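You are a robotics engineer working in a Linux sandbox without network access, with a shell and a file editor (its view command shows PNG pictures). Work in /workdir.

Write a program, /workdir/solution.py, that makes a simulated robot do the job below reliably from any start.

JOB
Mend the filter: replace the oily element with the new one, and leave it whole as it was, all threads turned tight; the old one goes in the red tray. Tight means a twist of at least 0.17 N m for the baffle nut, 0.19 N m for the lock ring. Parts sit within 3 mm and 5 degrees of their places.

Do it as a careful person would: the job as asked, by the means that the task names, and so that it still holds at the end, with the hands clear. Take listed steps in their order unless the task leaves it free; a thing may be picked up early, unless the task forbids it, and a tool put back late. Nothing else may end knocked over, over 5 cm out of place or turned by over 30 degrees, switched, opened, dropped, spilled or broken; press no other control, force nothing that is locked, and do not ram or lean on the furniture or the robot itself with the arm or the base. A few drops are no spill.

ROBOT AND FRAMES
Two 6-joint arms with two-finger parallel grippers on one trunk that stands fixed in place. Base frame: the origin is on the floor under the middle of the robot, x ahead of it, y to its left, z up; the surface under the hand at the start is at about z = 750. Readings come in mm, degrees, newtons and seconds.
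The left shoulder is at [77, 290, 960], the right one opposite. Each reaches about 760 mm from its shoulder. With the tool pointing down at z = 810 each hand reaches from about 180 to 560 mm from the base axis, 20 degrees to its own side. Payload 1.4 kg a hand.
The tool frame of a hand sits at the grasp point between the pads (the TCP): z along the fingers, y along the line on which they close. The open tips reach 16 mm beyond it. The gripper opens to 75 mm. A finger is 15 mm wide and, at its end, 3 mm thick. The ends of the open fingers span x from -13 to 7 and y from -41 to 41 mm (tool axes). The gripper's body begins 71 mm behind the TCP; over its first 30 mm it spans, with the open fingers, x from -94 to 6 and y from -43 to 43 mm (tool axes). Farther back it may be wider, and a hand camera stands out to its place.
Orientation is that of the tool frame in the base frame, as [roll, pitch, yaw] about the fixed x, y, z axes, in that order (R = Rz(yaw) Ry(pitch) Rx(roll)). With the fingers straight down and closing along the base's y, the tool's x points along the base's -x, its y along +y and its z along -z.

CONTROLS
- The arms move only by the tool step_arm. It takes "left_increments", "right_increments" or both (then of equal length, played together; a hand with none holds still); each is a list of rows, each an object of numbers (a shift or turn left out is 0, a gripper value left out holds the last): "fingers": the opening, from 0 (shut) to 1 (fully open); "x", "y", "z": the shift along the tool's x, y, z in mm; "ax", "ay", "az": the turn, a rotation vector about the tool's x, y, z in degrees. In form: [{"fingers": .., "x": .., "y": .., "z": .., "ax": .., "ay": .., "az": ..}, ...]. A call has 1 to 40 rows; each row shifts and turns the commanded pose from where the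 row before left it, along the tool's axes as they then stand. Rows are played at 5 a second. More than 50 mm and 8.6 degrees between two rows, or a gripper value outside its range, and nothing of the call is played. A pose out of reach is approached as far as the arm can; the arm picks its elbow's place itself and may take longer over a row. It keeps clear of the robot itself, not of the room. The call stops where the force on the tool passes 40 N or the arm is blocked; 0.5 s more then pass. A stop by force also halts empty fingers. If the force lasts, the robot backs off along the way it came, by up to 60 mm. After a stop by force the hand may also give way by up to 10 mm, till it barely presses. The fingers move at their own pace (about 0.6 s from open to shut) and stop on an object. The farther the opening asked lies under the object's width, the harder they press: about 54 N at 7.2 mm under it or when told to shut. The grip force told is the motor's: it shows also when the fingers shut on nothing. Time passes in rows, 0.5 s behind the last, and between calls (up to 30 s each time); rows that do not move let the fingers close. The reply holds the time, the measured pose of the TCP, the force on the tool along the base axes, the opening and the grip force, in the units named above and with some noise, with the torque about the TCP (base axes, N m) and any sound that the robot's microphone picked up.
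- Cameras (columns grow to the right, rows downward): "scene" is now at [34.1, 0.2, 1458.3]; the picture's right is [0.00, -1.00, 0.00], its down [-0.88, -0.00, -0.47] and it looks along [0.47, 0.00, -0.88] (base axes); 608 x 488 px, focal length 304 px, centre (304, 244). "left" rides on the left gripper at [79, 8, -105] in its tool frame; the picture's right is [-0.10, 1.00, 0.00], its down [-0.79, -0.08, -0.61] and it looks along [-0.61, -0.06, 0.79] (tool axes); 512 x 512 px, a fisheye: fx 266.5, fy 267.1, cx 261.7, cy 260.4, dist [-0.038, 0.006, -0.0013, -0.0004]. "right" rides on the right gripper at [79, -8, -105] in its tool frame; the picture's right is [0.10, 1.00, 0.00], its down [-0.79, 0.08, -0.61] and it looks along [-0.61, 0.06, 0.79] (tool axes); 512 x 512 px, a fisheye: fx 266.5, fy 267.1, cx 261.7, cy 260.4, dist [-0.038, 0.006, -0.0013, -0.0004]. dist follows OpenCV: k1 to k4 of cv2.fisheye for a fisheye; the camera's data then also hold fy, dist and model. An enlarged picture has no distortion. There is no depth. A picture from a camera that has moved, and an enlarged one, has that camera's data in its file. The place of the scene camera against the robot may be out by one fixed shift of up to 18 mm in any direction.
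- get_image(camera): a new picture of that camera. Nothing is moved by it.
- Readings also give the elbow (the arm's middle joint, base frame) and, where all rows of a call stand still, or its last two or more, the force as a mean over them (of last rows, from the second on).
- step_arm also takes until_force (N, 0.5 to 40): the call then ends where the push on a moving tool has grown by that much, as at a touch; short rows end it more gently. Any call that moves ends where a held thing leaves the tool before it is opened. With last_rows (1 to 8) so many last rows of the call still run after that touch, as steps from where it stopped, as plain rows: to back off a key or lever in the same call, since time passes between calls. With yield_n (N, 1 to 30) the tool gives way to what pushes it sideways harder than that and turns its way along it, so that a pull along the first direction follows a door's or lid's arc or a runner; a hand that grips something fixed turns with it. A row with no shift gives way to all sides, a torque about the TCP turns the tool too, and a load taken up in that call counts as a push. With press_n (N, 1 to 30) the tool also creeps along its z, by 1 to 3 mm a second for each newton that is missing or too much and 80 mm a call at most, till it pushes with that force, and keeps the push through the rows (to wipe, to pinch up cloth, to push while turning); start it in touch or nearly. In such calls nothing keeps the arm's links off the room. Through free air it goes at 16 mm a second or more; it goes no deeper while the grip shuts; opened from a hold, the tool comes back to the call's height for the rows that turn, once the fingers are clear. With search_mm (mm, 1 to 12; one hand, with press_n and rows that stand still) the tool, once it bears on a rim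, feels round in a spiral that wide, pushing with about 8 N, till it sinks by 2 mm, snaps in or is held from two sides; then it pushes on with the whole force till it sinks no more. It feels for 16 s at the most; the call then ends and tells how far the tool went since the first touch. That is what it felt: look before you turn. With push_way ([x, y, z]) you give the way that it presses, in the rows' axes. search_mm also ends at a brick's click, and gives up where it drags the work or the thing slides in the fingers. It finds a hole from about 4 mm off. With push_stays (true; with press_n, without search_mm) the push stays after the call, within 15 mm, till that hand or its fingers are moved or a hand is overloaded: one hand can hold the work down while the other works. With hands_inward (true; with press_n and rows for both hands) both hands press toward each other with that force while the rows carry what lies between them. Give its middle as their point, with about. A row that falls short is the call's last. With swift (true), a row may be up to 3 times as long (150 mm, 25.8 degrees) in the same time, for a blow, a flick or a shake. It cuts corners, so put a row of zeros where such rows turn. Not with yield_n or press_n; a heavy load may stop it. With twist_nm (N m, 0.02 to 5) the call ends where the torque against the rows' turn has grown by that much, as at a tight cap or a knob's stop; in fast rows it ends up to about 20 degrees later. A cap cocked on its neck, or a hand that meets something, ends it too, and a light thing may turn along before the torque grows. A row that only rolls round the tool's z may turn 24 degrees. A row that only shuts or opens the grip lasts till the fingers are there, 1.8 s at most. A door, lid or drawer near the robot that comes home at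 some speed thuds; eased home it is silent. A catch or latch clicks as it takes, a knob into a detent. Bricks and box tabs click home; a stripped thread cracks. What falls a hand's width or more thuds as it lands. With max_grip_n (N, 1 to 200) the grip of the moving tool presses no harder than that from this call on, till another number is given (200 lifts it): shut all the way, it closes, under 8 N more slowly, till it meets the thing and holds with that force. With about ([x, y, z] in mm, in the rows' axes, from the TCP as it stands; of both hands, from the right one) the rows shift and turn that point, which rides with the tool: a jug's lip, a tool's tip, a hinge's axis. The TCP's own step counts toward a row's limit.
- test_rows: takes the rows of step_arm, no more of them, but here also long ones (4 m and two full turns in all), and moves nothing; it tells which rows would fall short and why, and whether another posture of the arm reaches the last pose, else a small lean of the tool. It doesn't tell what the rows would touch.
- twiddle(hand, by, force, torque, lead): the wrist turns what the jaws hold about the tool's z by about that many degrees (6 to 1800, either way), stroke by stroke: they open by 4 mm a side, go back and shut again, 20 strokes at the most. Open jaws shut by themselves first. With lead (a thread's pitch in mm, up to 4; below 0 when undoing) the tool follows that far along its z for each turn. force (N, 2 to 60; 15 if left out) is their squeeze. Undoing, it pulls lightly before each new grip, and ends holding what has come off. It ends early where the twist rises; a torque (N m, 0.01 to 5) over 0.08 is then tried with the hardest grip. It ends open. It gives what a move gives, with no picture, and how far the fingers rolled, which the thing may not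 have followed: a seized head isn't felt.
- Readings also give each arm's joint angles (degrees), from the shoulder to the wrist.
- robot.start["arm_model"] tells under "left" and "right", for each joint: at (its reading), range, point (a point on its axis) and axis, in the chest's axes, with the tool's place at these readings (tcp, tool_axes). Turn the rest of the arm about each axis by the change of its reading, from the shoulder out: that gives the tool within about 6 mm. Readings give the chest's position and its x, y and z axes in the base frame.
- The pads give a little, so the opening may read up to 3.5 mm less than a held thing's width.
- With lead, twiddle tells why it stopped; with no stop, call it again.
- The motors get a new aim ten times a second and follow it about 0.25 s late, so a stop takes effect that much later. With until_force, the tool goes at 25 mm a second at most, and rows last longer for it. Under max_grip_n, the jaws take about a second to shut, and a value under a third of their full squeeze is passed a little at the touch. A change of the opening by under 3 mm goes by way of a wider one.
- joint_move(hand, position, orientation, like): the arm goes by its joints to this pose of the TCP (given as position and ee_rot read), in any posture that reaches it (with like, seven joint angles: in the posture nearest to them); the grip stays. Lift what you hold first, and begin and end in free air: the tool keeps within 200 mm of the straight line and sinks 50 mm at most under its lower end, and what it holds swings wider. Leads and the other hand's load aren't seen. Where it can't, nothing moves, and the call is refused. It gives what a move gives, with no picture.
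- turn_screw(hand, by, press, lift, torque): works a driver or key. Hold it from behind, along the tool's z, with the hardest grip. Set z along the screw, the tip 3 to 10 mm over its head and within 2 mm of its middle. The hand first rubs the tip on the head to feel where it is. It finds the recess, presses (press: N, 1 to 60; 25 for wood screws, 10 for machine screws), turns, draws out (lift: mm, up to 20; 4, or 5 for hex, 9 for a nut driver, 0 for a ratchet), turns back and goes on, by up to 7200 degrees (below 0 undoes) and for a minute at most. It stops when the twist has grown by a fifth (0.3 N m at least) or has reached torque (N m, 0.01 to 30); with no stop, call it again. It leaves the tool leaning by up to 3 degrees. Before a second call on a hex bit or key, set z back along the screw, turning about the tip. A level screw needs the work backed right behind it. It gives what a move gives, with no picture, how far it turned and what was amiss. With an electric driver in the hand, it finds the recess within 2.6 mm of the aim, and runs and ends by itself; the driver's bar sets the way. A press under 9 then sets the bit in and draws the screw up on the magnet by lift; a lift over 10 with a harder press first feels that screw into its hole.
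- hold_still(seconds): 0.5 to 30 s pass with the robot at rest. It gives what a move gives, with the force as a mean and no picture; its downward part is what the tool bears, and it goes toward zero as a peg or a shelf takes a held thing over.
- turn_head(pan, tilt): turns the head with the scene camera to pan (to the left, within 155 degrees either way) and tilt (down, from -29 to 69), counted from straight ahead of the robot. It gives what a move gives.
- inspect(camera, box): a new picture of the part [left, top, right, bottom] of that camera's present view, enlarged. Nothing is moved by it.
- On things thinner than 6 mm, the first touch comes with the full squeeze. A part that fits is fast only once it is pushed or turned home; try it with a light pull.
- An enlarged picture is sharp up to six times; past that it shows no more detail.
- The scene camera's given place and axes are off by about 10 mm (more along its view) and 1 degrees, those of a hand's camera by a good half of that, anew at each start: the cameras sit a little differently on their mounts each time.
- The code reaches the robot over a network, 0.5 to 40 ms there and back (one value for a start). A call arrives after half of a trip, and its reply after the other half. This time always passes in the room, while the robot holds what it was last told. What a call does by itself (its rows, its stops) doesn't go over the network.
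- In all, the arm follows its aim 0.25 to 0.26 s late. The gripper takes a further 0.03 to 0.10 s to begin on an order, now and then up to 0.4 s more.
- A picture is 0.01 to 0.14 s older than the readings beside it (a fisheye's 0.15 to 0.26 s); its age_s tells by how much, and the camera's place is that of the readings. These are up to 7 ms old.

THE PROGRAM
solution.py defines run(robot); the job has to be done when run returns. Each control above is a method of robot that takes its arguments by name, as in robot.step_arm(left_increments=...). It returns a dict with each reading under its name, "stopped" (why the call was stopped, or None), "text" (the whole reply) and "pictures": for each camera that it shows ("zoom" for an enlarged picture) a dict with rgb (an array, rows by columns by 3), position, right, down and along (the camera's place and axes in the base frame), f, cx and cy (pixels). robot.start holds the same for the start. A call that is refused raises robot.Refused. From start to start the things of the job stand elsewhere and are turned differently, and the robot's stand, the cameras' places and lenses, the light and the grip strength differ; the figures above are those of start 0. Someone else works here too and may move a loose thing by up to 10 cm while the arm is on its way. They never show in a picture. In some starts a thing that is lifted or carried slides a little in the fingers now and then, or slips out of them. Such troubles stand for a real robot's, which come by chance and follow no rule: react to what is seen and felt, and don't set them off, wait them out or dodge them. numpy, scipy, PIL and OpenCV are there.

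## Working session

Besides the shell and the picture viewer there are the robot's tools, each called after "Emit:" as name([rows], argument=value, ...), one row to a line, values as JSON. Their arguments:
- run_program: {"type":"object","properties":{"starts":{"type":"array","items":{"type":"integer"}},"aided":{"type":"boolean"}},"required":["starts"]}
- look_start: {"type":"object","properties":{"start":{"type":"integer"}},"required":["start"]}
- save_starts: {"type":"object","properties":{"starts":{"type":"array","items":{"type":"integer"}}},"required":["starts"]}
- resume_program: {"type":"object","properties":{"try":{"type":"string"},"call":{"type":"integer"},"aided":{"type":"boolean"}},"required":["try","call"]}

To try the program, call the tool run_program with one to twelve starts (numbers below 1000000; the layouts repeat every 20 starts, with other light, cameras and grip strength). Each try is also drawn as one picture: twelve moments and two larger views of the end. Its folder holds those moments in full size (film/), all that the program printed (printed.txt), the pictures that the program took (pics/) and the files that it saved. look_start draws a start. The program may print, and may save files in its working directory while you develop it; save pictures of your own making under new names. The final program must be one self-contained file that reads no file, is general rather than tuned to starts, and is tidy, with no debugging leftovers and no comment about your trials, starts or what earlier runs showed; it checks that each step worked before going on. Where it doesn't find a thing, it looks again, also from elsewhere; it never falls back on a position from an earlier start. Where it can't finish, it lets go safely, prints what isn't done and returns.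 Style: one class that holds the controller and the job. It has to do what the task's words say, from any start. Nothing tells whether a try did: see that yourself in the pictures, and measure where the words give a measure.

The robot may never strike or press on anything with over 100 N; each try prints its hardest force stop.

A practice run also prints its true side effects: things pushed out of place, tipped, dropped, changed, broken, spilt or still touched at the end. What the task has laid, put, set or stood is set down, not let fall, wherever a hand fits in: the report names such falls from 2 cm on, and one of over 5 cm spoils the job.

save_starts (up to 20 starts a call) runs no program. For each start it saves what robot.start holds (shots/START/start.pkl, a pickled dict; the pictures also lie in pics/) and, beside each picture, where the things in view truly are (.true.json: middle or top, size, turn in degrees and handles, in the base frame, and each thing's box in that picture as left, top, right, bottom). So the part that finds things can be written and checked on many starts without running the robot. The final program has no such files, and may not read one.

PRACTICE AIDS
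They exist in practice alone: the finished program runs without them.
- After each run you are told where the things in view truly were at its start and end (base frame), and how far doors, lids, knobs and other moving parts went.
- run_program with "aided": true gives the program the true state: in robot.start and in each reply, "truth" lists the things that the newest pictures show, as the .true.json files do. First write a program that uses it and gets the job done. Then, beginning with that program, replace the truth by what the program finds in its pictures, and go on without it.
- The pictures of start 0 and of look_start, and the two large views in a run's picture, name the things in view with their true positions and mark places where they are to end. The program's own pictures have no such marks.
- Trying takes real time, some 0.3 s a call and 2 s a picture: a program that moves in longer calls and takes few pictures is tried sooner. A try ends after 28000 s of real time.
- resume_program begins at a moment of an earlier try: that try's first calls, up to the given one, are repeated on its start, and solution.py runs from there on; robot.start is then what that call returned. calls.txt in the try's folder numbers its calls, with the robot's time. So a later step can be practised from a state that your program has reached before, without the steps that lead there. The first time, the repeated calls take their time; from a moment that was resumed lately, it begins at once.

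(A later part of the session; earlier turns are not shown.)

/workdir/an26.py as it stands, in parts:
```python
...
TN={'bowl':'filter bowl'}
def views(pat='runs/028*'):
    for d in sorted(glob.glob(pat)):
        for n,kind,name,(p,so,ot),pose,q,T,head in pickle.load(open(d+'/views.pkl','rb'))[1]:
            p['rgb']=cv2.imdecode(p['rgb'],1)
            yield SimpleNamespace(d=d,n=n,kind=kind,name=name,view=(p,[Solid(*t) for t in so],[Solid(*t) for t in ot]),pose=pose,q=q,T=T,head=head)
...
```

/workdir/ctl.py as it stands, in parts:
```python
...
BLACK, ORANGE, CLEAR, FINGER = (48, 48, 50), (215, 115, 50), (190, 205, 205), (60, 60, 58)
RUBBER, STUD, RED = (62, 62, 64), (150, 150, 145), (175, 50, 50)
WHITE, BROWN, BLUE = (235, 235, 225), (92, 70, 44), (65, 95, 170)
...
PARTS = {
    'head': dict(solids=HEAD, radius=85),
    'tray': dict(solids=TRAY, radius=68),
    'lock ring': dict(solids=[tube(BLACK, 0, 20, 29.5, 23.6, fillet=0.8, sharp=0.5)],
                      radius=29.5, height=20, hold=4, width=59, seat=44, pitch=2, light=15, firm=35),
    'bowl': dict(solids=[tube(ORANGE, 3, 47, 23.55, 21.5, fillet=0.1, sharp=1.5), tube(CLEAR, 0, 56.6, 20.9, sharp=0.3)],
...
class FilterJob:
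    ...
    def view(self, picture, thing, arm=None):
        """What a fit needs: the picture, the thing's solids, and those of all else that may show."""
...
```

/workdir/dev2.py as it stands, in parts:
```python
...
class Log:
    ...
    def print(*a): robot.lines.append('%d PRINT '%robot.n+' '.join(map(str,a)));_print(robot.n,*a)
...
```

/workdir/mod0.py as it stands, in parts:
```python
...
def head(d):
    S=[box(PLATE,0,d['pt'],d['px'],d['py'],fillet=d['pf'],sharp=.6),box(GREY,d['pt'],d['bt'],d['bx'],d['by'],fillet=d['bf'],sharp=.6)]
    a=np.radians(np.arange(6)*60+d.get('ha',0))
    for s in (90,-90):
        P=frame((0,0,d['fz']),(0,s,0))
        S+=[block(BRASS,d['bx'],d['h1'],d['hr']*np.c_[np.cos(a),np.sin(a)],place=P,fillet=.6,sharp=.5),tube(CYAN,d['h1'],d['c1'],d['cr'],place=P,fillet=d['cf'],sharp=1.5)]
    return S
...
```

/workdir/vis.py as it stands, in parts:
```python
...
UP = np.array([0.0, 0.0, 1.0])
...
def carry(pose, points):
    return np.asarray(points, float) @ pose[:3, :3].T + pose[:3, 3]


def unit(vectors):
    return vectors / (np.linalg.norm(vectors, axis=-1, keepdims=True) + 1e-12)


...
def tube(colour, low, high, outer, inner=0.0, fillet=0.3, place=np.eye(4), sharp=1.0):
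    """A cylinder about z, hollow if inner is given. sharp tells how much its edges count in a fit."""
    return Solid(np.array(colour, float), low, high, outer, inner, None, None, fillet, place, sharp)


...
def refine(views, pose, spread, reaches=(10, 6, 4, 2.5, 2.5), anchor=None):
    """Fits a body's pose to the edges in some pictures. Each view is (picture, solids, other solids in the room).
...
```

View /workdir/v/a.png

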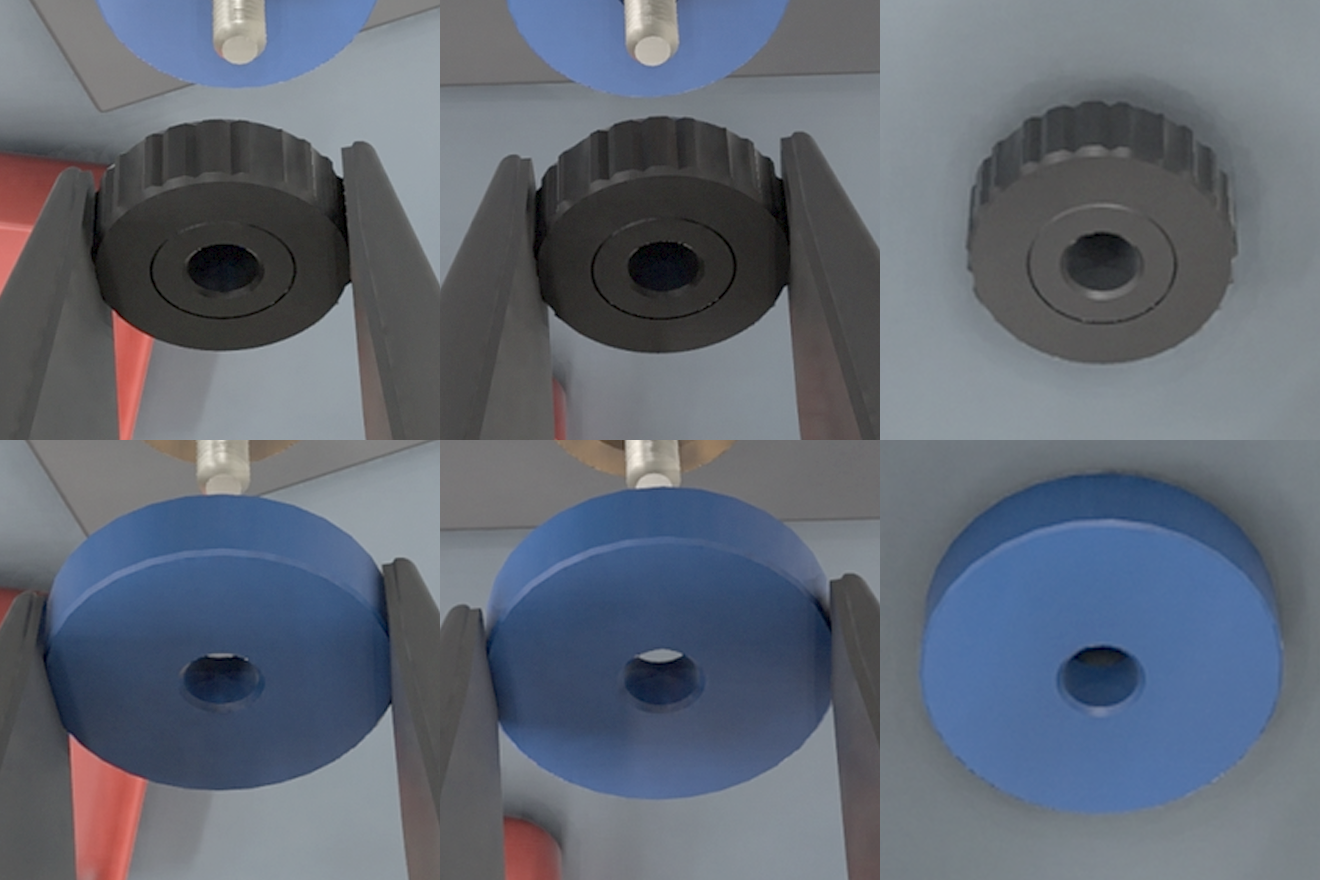

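```bash
cd /workdir && cat > an28.py <<'E'
__name__='x';exec(open('an26.py').read())
S={};prev=None
for x in views():
    if x.kind in('held','level') and prev is not None and prev.kind=='filter' and prev.n==x.n:
        t=x.T.get(TN.get(x.name,x.name));h=x.T.get('filter head')
        if t and h and x.name in('baffle','baffle nut','new element'):
            x.tr=np.r_[np.array(t['centre'][:2])-h['centre'][:2],np.mean(t['foot_top_z'])-759]
            if x.kind=='level': x.tr[:2]=0
            ax=unit(x.view[0]['pose'][:3,2]*[1,1,0]);x.A=np.array([ax,np.cross(UP,ax),UP]);x.tilt=t['tilt']
            S.setdefault(x.name,[]).append(x)
    prev=x
def ev(name,solids):
    mid={'baffle nut':6}.get(name,PARTS[name]['height']/2);o=''
    for kind in('held','level'):
        E=[]
        for x in [x for x in S[name] if x.kind==kind][::2 if name!='baffle' and kind=='held' else 1]:
            v=(x.view[0],solids,x.view[2]);p,q=refine([v],x.pose,(8,8,8,8,8,1),(6,4,2.5,2.5))
            E.append(np.r_[x.A@(carry(p,mid*UP)-x.head[:3,3]-x.tr),np.degrees(x.A[0]@p[:3,2]),q])
        E=np.array(E);o+=' %s m%s s%s'%(kind,E.mean(0)[[0,2,3,4]],E.std(0)[[0,2,3]])
    return o
exec(open(sys.argv[1]).read())
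E
cat > t1.py <<'E'
for r,f,ri,lo,hi in ((12.3,.3,3.9,3.8,11.7),(12.3,.8,3.9,3.8,11.7),(12.1,.6,3.6,3.8,11.9),(12.2,1,3.5,3.8,12),(12,.5,3.6,4,12),(12.1,.8,3.5,4,12)):
    print('nut',r,f,ri,lo,hi,ev('baffle nut',[tube(BLACK,0,lo,7),tube(RUBBER,lo,hi,r,ri,fillet=f)]))
for r,f,ri in ((17,.3,3.75),(17,.8,3.6),(17,1.1,3.5),(16.85,.7,3.6),(16.9,1,3.5)):
    print('baffle',r,f,ri,ev('baffle',[tube(BLUE,0,8,r,ri,fillet=f)]))
for r,f,ri in ((13.9,.3,9.4),(14,.8,9.2),(14,1,9),(13.9,.6,9.2)):
    print('el',r,f,ri,ev('new element',[tube(WHITE,0,26,r,ri,fillet=f)]))
E
time python3 an28.py t1.py
```

```text
nut 12.3 0.3 3.9 3.8 11.7  held m[ 2.45 -1.87 -0.49  0.84] s[0.42 0.45 1.01] level m[ 0.77 -0.51  0.    0.86] s[0.62 0.74 1.34]
nut 12.3 0.8 3.9 3.8 11.7  held m[ 1.76 -1.06 -1.17  0.83] s[0.46 0.4  1.  ] level m[ 0.15  0.26 -0.69  0.86] s[0.64 0.66 0.96]
nut 12.1 0.6 3.6 3.8 11.9  held m[ 1.02 -0.49 -0.53  0.82] s[0.61 0.58 1.16] level m[-0.99  1.24  0.31  0.86] s[0.67 0.62 1.49]
nut 12.2 1 3.5 3.8 12  held m[ 1.03 -0.41 -0.01  0.82] s[0.53 0.57 1.44] level m[-0.58  0.9   0.2   0.86] s[0.68 0.65 1.54]
nut 12 0.5 3.6 4 12  held m[ 0.92 -0.56 -1.6   0.82] s[0.72 0.68 0.96] level m[-1.72  1.83  0.28  0.86] s[0.71 0.63 1.47]
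nut 12.1 0.8 3.5 4 12  held m[ 0.87 -0.4  -1.2   0.83] s[0.55 0.53 1.05] level m[-1.27  1.47 -0.12  0.86] s[0.7  0.64 1.5 ]
baffle 17 0.3 3.75  held m[ 1.44 -1.15  0.16  0.91] s[0.35 0.45 0.71] level m[ 0.57 -0.82 -0.02  0.96] s[0.31 0.2  0.32]
baffle 17 0.8 3.6  held m[ 0.99 -0.61 -0.37  0.92] s[0.32 0.4  0.65] level m[ 0.15 -0.21 -0.64  0.96] s[0.28 0.17 0.23]
baffle 17 1.1 3.5  held m[ 0.81 -0.34 -0.57  0.92] s[0.25 0.41 0.67] level m[-0.02  0.09 -0.9   0.96] s[0.28 0.15 0.22]
baffle 16.85 0.7 3.6  held m[ 0.3   0.04 -0.29  0.91] s[0.29 0.44 0.68] level m[-0.63  0.69 -0.47  0.96] s[0.3  0.21 0.25]
baffle 16.9 1 3.5  held m[ 0.36  0.08 -0.49  0.91] s[0.28 0.42 0.69] level m[-0.52  0.66 -0.77  0.95] s[0.29 0.18 0.24]
el 13.9 0.3 9.4  held m[ 0.61 -0.43 -0.39  0.8 ] s[1.37 1.57 1.09] level m[-0.8   0.95 -0.69  0.94] s[0.21 0.24 0.18]
el 14 0.8 9.2  held m[ 0.57 -0.32 -0.35  0.81] s[1.26 1.43 1.11] level m[-0.73  0.97 -0.73  0.94] s[0.21 0.2  0.16]
el 14 1 9  held m[ 0.36 -0.06 -0.63  0.83] s[1.27 1.44 1.11] level m[-0.91  1.24 -1.02  0.94] s[0.21 0.23 0.15]
el 13.9 0.6 9.2  held m[ 0.29 -0.12 -0.4   0.8 ] s[1.27 1.44 1.1 ] level m[-1.16  1.43 -0.81  0.94] s[0.2  0.25 0.17]
real	0m36.733s
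user	0m36.739s
sys	0m0.168s
```

```bash
cd /workdir; ls; wc -l vis.py ctl.py see.py job.py
```

```text
an1.py
an10.py
an11.py
an12.py
an13.py
an14.py
an15.py
an16.py
an17.py
an18.py
an19.py
an2.py
an20.py
an21.py
an22.py
an23.py
an24.py
an25.py
an26.py
an27.py
an28.py
an3.py
an4.py
an5.py
an6.py
an7.py
an8.py
an9.py
bak
ctl.py
ctl_old.py
d.pkl
dev.py
dev2.py
e0.py
e1.py
e10.py
e11.py
e2.py
e3.py
e4.py
e5.py
e6.py
e7.py
e8.py
e9.py
ed.py
fing.pkl
fit0.py
job.py
lib0.py
mk.py
mk2.py
mod0.py
mont.py
off.py
off2.py
pics
runs
see.py
shots
solution.py
stands.pkl
start0
summ.py
t1.py
v
vis.py
vis_old.py
x1.py
  347 vis.py
  424 ctl.py
  251 see.py
  390 job.py
 1412 total
```

```bash
cd /workdir; cat vis.py
```

```text
from collections import namedtuple
from contextlib import suppress
from itertools import islice, takewhile
from types import SimpleNamespace

import cv2
import numpy as np
from scipy.optimize import least_squares
from scipy.spatial.transform import Rotation

UP = np.array([0.0, 0.0, 1.0])
BOARD_Z = 759.0


# ---------------------------------------------------------------- geometry
def rot(vector):
    """Rotation matrix of a rotation vector in degrees."""
    return cv2.Rodrigues(np.radians(np.asarray(vector, float)))[0]


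def rotvec(matrix):
    return np.degrees(Rotation.from_matrix(matrix[:3, :3]).as_rotvec())


def frame(shift=(0, 0, 0), turn=(0, 0, 0)):
    result = np.eye(4)
    result[:3, :3] = rot(turn) if np.ndim(turn) == 1 else turn
    result[:3, 3] = shift
    return result


def inv(pose):
    return frame(-pose[:3, 3] @ pose[:3, :3], pose[:3, :3].T)


def carry(pose, points):
    return np.asarray(points, float) @ pose[:3, :3].T + pose[:3, 3]


def unit(vectors):
    return vectors / (np.linalg.norm(vectors, axis=-1, keepdims=True) + 1e-12)


def dot(a, b):
    return (a * b).sum(-1)


# ------------------------------------------------------------------ solids
Solid = namedtuple('Solid', 'colour low high outer inner corners sides fillet place sharp')


def tube(colour, low, high, outer, inner=0.0, fillet=0.3, place=np.eye(4), sharp=1.0):
    """A cylinder about z, hollow if inner is given. sharp tells how much its edges count in a fit."""
    return Solid(np.array(colour, float), low, high, outer, inner, None, None, fillet, place, sharp)


def block(colour, low, high, foot, top=None, fillet=0.3, place=np.eye(4), sharp=1.0):
    """A convex block between two outlines, each given anticlockwise."""
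    corners = np.array([[(x, y, z) for x, y in outline] for outline, z in ((foot, low), (foot if top is None else top, high))])
    sides = unit(np.cross(np.roll(corners[0], -1, 0) - corners[0], corners[1] - corners[0]))
    return Solid(np.array(colour, float), low, high, 0, 0, corners, sides, fillet, place, sharp)


def oblong(left, right, front, back):
    return [(right, front), (right, back), (left, back), (left, front)]


def box(colour, low, high, half_x, half_y, **more):
    return block(colour, low, high, oblong(-half_x, half_x, -half_y, half_y), **more)


def placed(pose, solids):
    return [solid._replace(place=pose @ solid.place) for solid in solids]


def distance_to(solid, points):
    """About how far the nearest of some points lies outside a solid."""
    points = carry(inv(solid.place), points)
    if solid.corners is None:
        beside = np.hypot(points[:, 0], points[:, 1]) - solid.outer
    else:
        beside = (points @ solid.sides.T - dot(solid.sides, solid.corners[0])).max(1)
    return np.max([beside, points[:, 2] - solid.high, solid.low - points[:, 2]], 0).min()


def lattice(solid):
    """Points all through a four-sided block, or round the ends of a cylinder."""
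    if solid.corners is None:
        angles = np.radians(np.arange(0, 360, 30))
        points = [(solid.outer * np.cos(a), solid.outer * np.sin(a), z) for a in angles for z in (solid.low, solid.high)]
    else:
        levels = np.linspace(solid.corners[0], solid.corners[1], 4)
        points = np.linspace(np.linspace(levels[:, 0], levels[:, 1], 6), np.linspace(levels[:, 3], levels[:, 2], 6), 6)
    return carry(solid.place, np.reshape(points, (-1, 3)))


def hit(solid, eye, rays):
    """Distance and surface normal at which each ray meets a solid, in the solid's own frame."""
    normals, reach = np.array([UP, -UP]), np.array([solid.high, -solid.low])
    if solid.corners is not None:
        normals, reach = np.vstack([normals, solid.sides]), np.r_[reach, dot(solid.sides, solid.corners[0])]
    slope = rays @ normals.T + 1e-12
    cross = (reach - normals @ eye) / slope
    entry = np.where(slope < 0, cross, -np.inf)
    near, far = entry.max(1), np.where(slope > 0, cross, np.inf).min(1)
    normal = normals[entry.argmax(1)]
    if solid.corners is None:
        square = dot(rays[:, :2], rays[:, :2]) + 1e-12
        middle = -(rays[:, :2] @ eye[:2]) / square
        for radius, sign in ((solid.outer, 1), (solid.inner, -1)):
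            half = middle ** 2 - (eye[:2] @ eye[:2] - radius ** 2) / square
            root = np.sqrt(np.maximum(half, 0))
            if sign > 0:
                wall, far = middle - root, np.where(half > 0, np.minimum(far, middle + root), -np.inf)
                on_wall = wall > near
            else:
                wall, on_wall = middle + root, abs(near - middle) < root
            near = np.where(on_wall, wall, near)
            radial = sign * unit((eye + near[:, None] * rays) * [1, 1, 0])
            normal = np.where(on_wall[:, None], radial, normal)
    return np.where((near < far) & (near > 0), near, np.inf), normal


def cast(solids, rays, up):
    """What the camera sees along each ray: distance, solid number, normal and shaded colour."""
    shape = rays.shape[:-1]
    distance, number = np.full(shape, np.inf), np.full(shape, -1)
    normal, colour = np.zeros(rays.shape), np.full(rays.shape, 100.0)
    for index, solid in enumerate(solids):
        turn = solid.place[:3, :3]
        far, face = hit(solid, -solid.place[:3, 3] @ turn, rays.reshape(-1, 3) @ turn)
        far, face = far.reshape(shape), face.reshape(rays.shape)
        nearer = far < distance
        distance[nearer], number[nearer] = far[nearer], index
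        normal[nearer], colour[nearer] = face[nearer] @ turn.T, solid.colour
    return distance, number, normal, colour * (0.6 + 0.4 * np.clip(normal @ up, 0, 1))[..., None]


def edges(solid, spacing):
    """Points along a solid's edges in the camera frame: sharp, as they show with the fillet, and tangents."""
    eye = -solid.place[:3, 3] @ solid.place[:3, :3]
    runs = []

    def line(start, end, first, second):
        length = np.linalg.norm(end - start)
        margin = min(0.3, (1 + 1.5 * solid.fillet) / length)
        points = start + np.linspace(margin, 1 - margin, max(2, int(length / spacing)))[:, None] * (end - start)
        runs.append(np.broadcast_arrays(points, unit(end - start), first, second))

    if solid.corners is None:
        for radius, sign in ((solid.outer, 1), (solid.inner, -1)):
            if radius > 0:
                angles = np.linspace(0, 2 * np.pi, max(12, int(2 * np.pi * radius / spacing)), endpoint=False)
                radial = np.stack([np.cos(angles), np.sin(angles), 0 * angles], 1)
                for height, cap in ((solid.high, UP), (solid.low, -UP)):
                    runs.append(np.broadcast_arrays(radius * radial + height * UP, np.cross(UP, radial), sign * radial, cap))
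        away = np.hypot(eye[0], eye[1])
        for sign in (1, -1) if away > solid.outer else ():
            angle = np.arctan2(eye[1], eye[0]) + sign * np.arccos(solid.outer / away)
            radial = np.array([np.cos(angle), np.sin(angle), 0])
            line(solid.outer * radial + solid.low * UP, solid.outer * radial + solid.high * UP, radial, 0 * UP)
    else:
        foot, top = solid.corners
        for i, side in enumerate(solid.sides):
            line(top[i], top[(i + 1) % len(top)], side, UP)
            line(foot[i], foot[(i + 1) % len(top)], side, -UP)
            line(foot[i], top[i], solid.sides[i - 1], side)
    points, tangents, first, second = (np.vstack(column) for column in zip(*runs))
    sight, outward = eye - points, unit(first + second)
    grazing = unit(np.cross(tangents, sight))
    grazing *= np.sign(dot(grazing, outward))[:, None]
    crease = (dot(first, sight) > 0) & (dot(second, sight) > 0)
    centre = -outward / dot(outward, first)[:, None]
    fillet = np.where(second[:, [2]] < 0, min(solid.fillet, 0.5), solid.fillet)
    shown = points + fillet * (centre + np.where(crease[:, None], outward, grazing))
    return carry(solid.place, points), carry(solid.place, shown), tangents @ solid.place[:3, :3].T


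# ---------------------------------------------------------------- pictures
TONES = np.array([[0.3, 0.4, 0.3], [-1.2, 0.0, 1.2], [-0.6, 1.2, -0.6]])
Marks = namedtuple('Marks', 'points pixels normals filters contrast weights index')


def pixels_of(picture, points):
    return picture['f'] * points[..., :2] / points[..., 2:] + [picture['cx'], picture['cy']]


def rays_of(picture, pixels):
    flat = (np.asarray(pixels, float) - [picture['cx'], picture['cy']]) / picture['f']
    return unit(np.concatenate([flat, np.ones_like(flat[..., :1])], -1))


def marks_of(picture, solids, others, up, spacing):
    """The edge points of some solids that the picture should show, with the change of colour across each."""
    parts = [edges(solid, spacing if solid.sharp else 1e4) for solid in solids]
    sharp, shown, tangents = (np.concatenate(column) for column in zip(*parts))
    owner = np.concatenate([np.full(len(part[0]), i) for i, part in enumerate(parts)])
    weights = np.array([solid.sharp for solid in solids])[owner]
    pixels = pixels_of(picture, sharp)
    height, width = picture['rgb'].shape[:2]
    keep = (weights > 0) & (sharp[:, 2] > 5) & np.all((pixels > 3) & (pixels < [width - 4, height - 4]), 1)
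    index = np.flatnonzero(keep)
    sharp, shown, tangents, owner, pixels, weights = (a[keep] for a in (sharp, shown, tangents, owner, pixels, weights))
    along = unit(pixels_of(picture, sharp + 0.01 * tangents) - pixels)
    normals = np.stack([along[:, 1], -along[:, 0]], 1)
    rays = rays_of(picture, pixels + np.array([-3.0, -0.05, 0.05, 3.0])[:, None, None] * normals)
    distance, number, face, colour = cast(solids + others, rays, up)
    beside = np.linalg.norm(np.cross(np.minimum(distance, 1e4)[..., None] * rays - sharp, up), axis=-1)
    shadow = np.where((number != owner) & (face @ up > 0.7), np.minimum(0.55 + beside / 20, 1), 1)
    tones = np.log(colour * shadow[..., None] + 12) @ TONES.T
    change = (tones[2] + tones[3] - tones[0] - tones[1]) / 2
    contrast = np.linalg.norm(change, axis=1)
    keep = (abs(distance[1:3].min(0) - np.linalg.norm(sharp, axis=1)) < 3) & (contrast > 0.15)
    keep &= np.linalg.norm(tones[2] - tones[1], axis=1) > 0.1
    for near, far in ((1, 0), (2, 3)):
        weights = weights * np.where((number[near] == number[far]) & (dot(face[near], face[far]) > 0.5), 1, 0.25)
    weights = weights * np.where(number[1] == number[2], 0.3, 1) * np.minimum(contrast / 0.4, 1)
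    return Marks(*(a[keep] for a in (shown, pixels_of(picture, shown), normals, unit(change) @ TONES, contrast, weights, index)))


def responses(picture, marks, reach):
    """Strength of the expected change of colour along each mark's normal."""
    steps = np.arange(-reach - 5, reach + 5.01, 0.5)
    spots = marks.pixels[:, None] + steps[:, None] * marks.normals[:, None]
    along = marks.normals[:, None, ::-1] * [1, -1]
    image = picture['rgb'].astype(np.float32)
    profile = sum(cv2.remap(image, (spots + side * along).astype(np.float32), None, cv2.INTER_CUBIC,
                            borderMode=cv2.BORDER_REPLICATE) for side in (-2, -1, 0, 1, 2)) / 5
    profile = (profile + 12) / (profile.mean(1, keepdims=True) + 12)
    signal = dot(profile, marks.filters[:, None])
    taps = np.arange(-5, 5.01, 0.5)
    narrow, wide = (taps * np.exp(-0.5 * (taps / width) ** 2) for width in (1.0, 2.2))
    kernel = narrow / (narrow @ taps) - 0.9 * wide / (wide @ taps)
    return steps[10:-10], np.lib.stride_tricks.sliding_window_view(signal, 21, axis=1) @ (1.5 * kernel / kernel[10:].sum())


def find_edges(picture, marks, reach):
    """Offset of the picture's edge from each mark, and how clearly it shows (0 to 1)."""
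    steps, strength = responses(picture, marks, reach)
    inner = strength[:, 1:-1]
    peaks = (inner >= strength[:, :-2]) & (inner > strength[:, 2:])
    rated = np.where(peaks, inner * (1 - 0.4 * (steps[1:-1] / reach) ** 2), 0)
    best, rows = rated.argmax(1), np.arange(len(rated))
    before, at, after = (strength[rows, best + k] for k in range(3))
    offsets = steps[best + 1] + 0.25 * np.clip((after - before) / (2 * at - before - after + 1e-9), -1, 1)
    return offsets, np.clip((rated[rows, best] - 0.03) / np.minimum(0.3 * marks.contrast, 0.15), 0, 1)


def best_shift(picture, marks, reach, step):
    """The shift of all marks, within reach pixels, at which the picture fits them best, and its score."""
    key = ('slopes', step)
    if key not in picture:
        image = np.log(cv2.GaussianBlur(picture['rgb'].astype(np.float32), (0, 0), 0.6 * step) + 12)
        picture[key] = [cv2.Sobel(image, cv2.CV_32F, dx, 1 - dx) * (0.19 * step) for dx in (1, 0)]
    steps = np.arange(-(reach // step), reach // step + 1) * step
    shifts = np.stack(np.meshgrid(steps, steps), -1).reshape(-1, 2)
    spots = (marks.pixels[:, None] + shifts).astype(np.float32)
    strength = sum((cv2.remap(slope, spots, None, cv2.INTER_LINEAR) @ (marks.filters * marks.normals[:, [i]]).astype(np.float32)[..., None])[..., 0]
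                   for i, slope in enumerate(picture[key]))
    scores = marks.weights @ np.clip(strength / np.minimum(0.5 * marks.contrast, 0.3)[:, None], -0.3, 1) / marks.weights.sum()
    return shifts[scores.argmax()], scores.max()


def camera_pose(picture):
    left, _, right = np.linalg.svd(np.stack([picture['right'], picture['down'], picture['along']], 1))
    return frame(picture['position'], left @ right)


def agreement(marks, residuals, clarity):
    """The share of a model's edges that the picture bears out."""
    return float(marks.weights @ (clarity / (1 + (residuals / 1.5) ** 4)) / (marks.weights.sum() + 1e-9))


def refine(views, pose, spread, reaches=(10, 6, 4, 2.5, 2.5), anchor=None):
    """Fits a body's pose to the edges in some pictures. Each view is (picture, solids, other solids in the room).

    spread is how far (mm, degrees, in the body's axes) the pose may be expected to lie from anchor.
    Returns the pose and its agreement with the pictures.
    """
    anchor, stiffness = pose if anchor is None else anchor, 1 / np.square(spread)
    quality = 0.0
    for reach in reaches:
        found = []
        for picture, solids, others in views:
            to_camera = inv(picture['pose'])
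            marks = marks_in(picture, pose, solids, others, 5)
            if len(marks.points) >= 12:
                offsets, clarity = find_edges(picture, marks, reach)
                found.append((picture, to_camera, marks, carry(inv(to_camera @ pose), marks.points), offsets, clarity))
        if not found:
            return pose, 0.0
        for _ in range(4):
            drift = inv(anchor) @ pose
            matrix, gradient, scores = np.diag(stiffness), stiffness * np.r_[drift[:3, 3], rotvec(drift)], []
            for picture, to_camera, marks, points, offsets, clarity in found:
                seen = carry(to_camera @ pose, points)
                residuals = dot(pixels_of(picture, seen) - marks.pixels, marks.normals) - offsets
                across = np.c_[marks.normals, -dot(marks.normals, seen[:, :2]) / seen[:, 2]] * picture['f'] / seen[:, 2:]
                across = across @ (to_camera @ pose)[:3, :3]
                jacobian = np.c_[across, np.radians(np.cross(points, across))]
                weights = 0.5 * clarity * marks.weights / (1 + (4 * residuals / reach) ** 2)
                matrix += jacobian.T @ (jacobian * weights[:, None])
                gradient += jacobian.T @ (weights * residuals)
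                scores.append(agreement(marks, residuals, clarity))
            step = -np.linalg.solve(matrix, gradient)
            pose, quality = pose @ frame(step[:3], step[3:]), float(np.mean(scores))
    return pose, quality


def marks_in(picture, pose, solids, others, apart):
    """Marks of a body at a pose in the room, about so many pixels apart."""
    to_camera = inv(picture['pose'])
    spacing = apart * np.linalg.norm((to_camera @ pose)[:3, 3]) / picture['f']
    return marks_of(picture, placed(to_camera @ pose, solids), placed(to_camera, others), to_camera[:3, 2], spacing)


def search(view, guesses, reach, level=True):
    """Slides each guessed pose by up to reach mm, on its level or else across the view. Returns (score, pose), best first."""
    picture, solids, others = view
    axes, results = picture['pose'][:3, :3], []
    for guess in guesses:
        marks = marks_in(picture, guess, solids, others, 7)
        if len(marks.points) >= 12:
            middle = marks.points.mean(0)
            span = int(reach * picture['f'] / middle[2]) + 2
            shift, score = best_shift(picture, marks, span, int(np.clip(span / 14, 2, 4)))
            before, after = axes @ middle, axes @ rays_of(picture, pixels_of(picture, middle) + shift)
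            after *= before[2] / after[2] if level else np.linalg.norm(before)
            results.append((score * min(1, len(marks.points) / 20), frame(after - before) @ guess))
    return sorted(results, key=lambda result: -result[0])


def match(view, guesses, reach, spread, level=True, tries=3):
    """The pose near some guesses that fits a picture best, and its agreement."""
    fits = [refine([view], pose, spread) for _, pose in search(view, guesses, reach, level)[:tries]]
    return max(fits, key=lambda fit: fit[1], default=(guesses[0], 0.0))


def scan(view, low, high, attitudes, count=4, outline=None):
    """The likeliest poses, well apart, of a body that stands somewhere between two corners, and near an outline if given."""
    cells = [(x, y) for x in np.arange(low[0] + 35, high[0] + 35, 70.0) for y in np.arange(low[1] + 35, high[1] + 35, 70.0)]
    cells = [cell for cell in cells if outline is None or cv2.pointPolygonTest(outline, cell, True) > -60]
    found = []
    for _, pose in search(view, [frame((*cell, BOARD_Z)) @ attitude for cell in cells for attitude in attitudes], 42):
        if all(np.linalg.norm(pose[:3, 3] - other[:3, 3]) > 25 for other in found):
            found.append(pose)
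    return found[:count]
```

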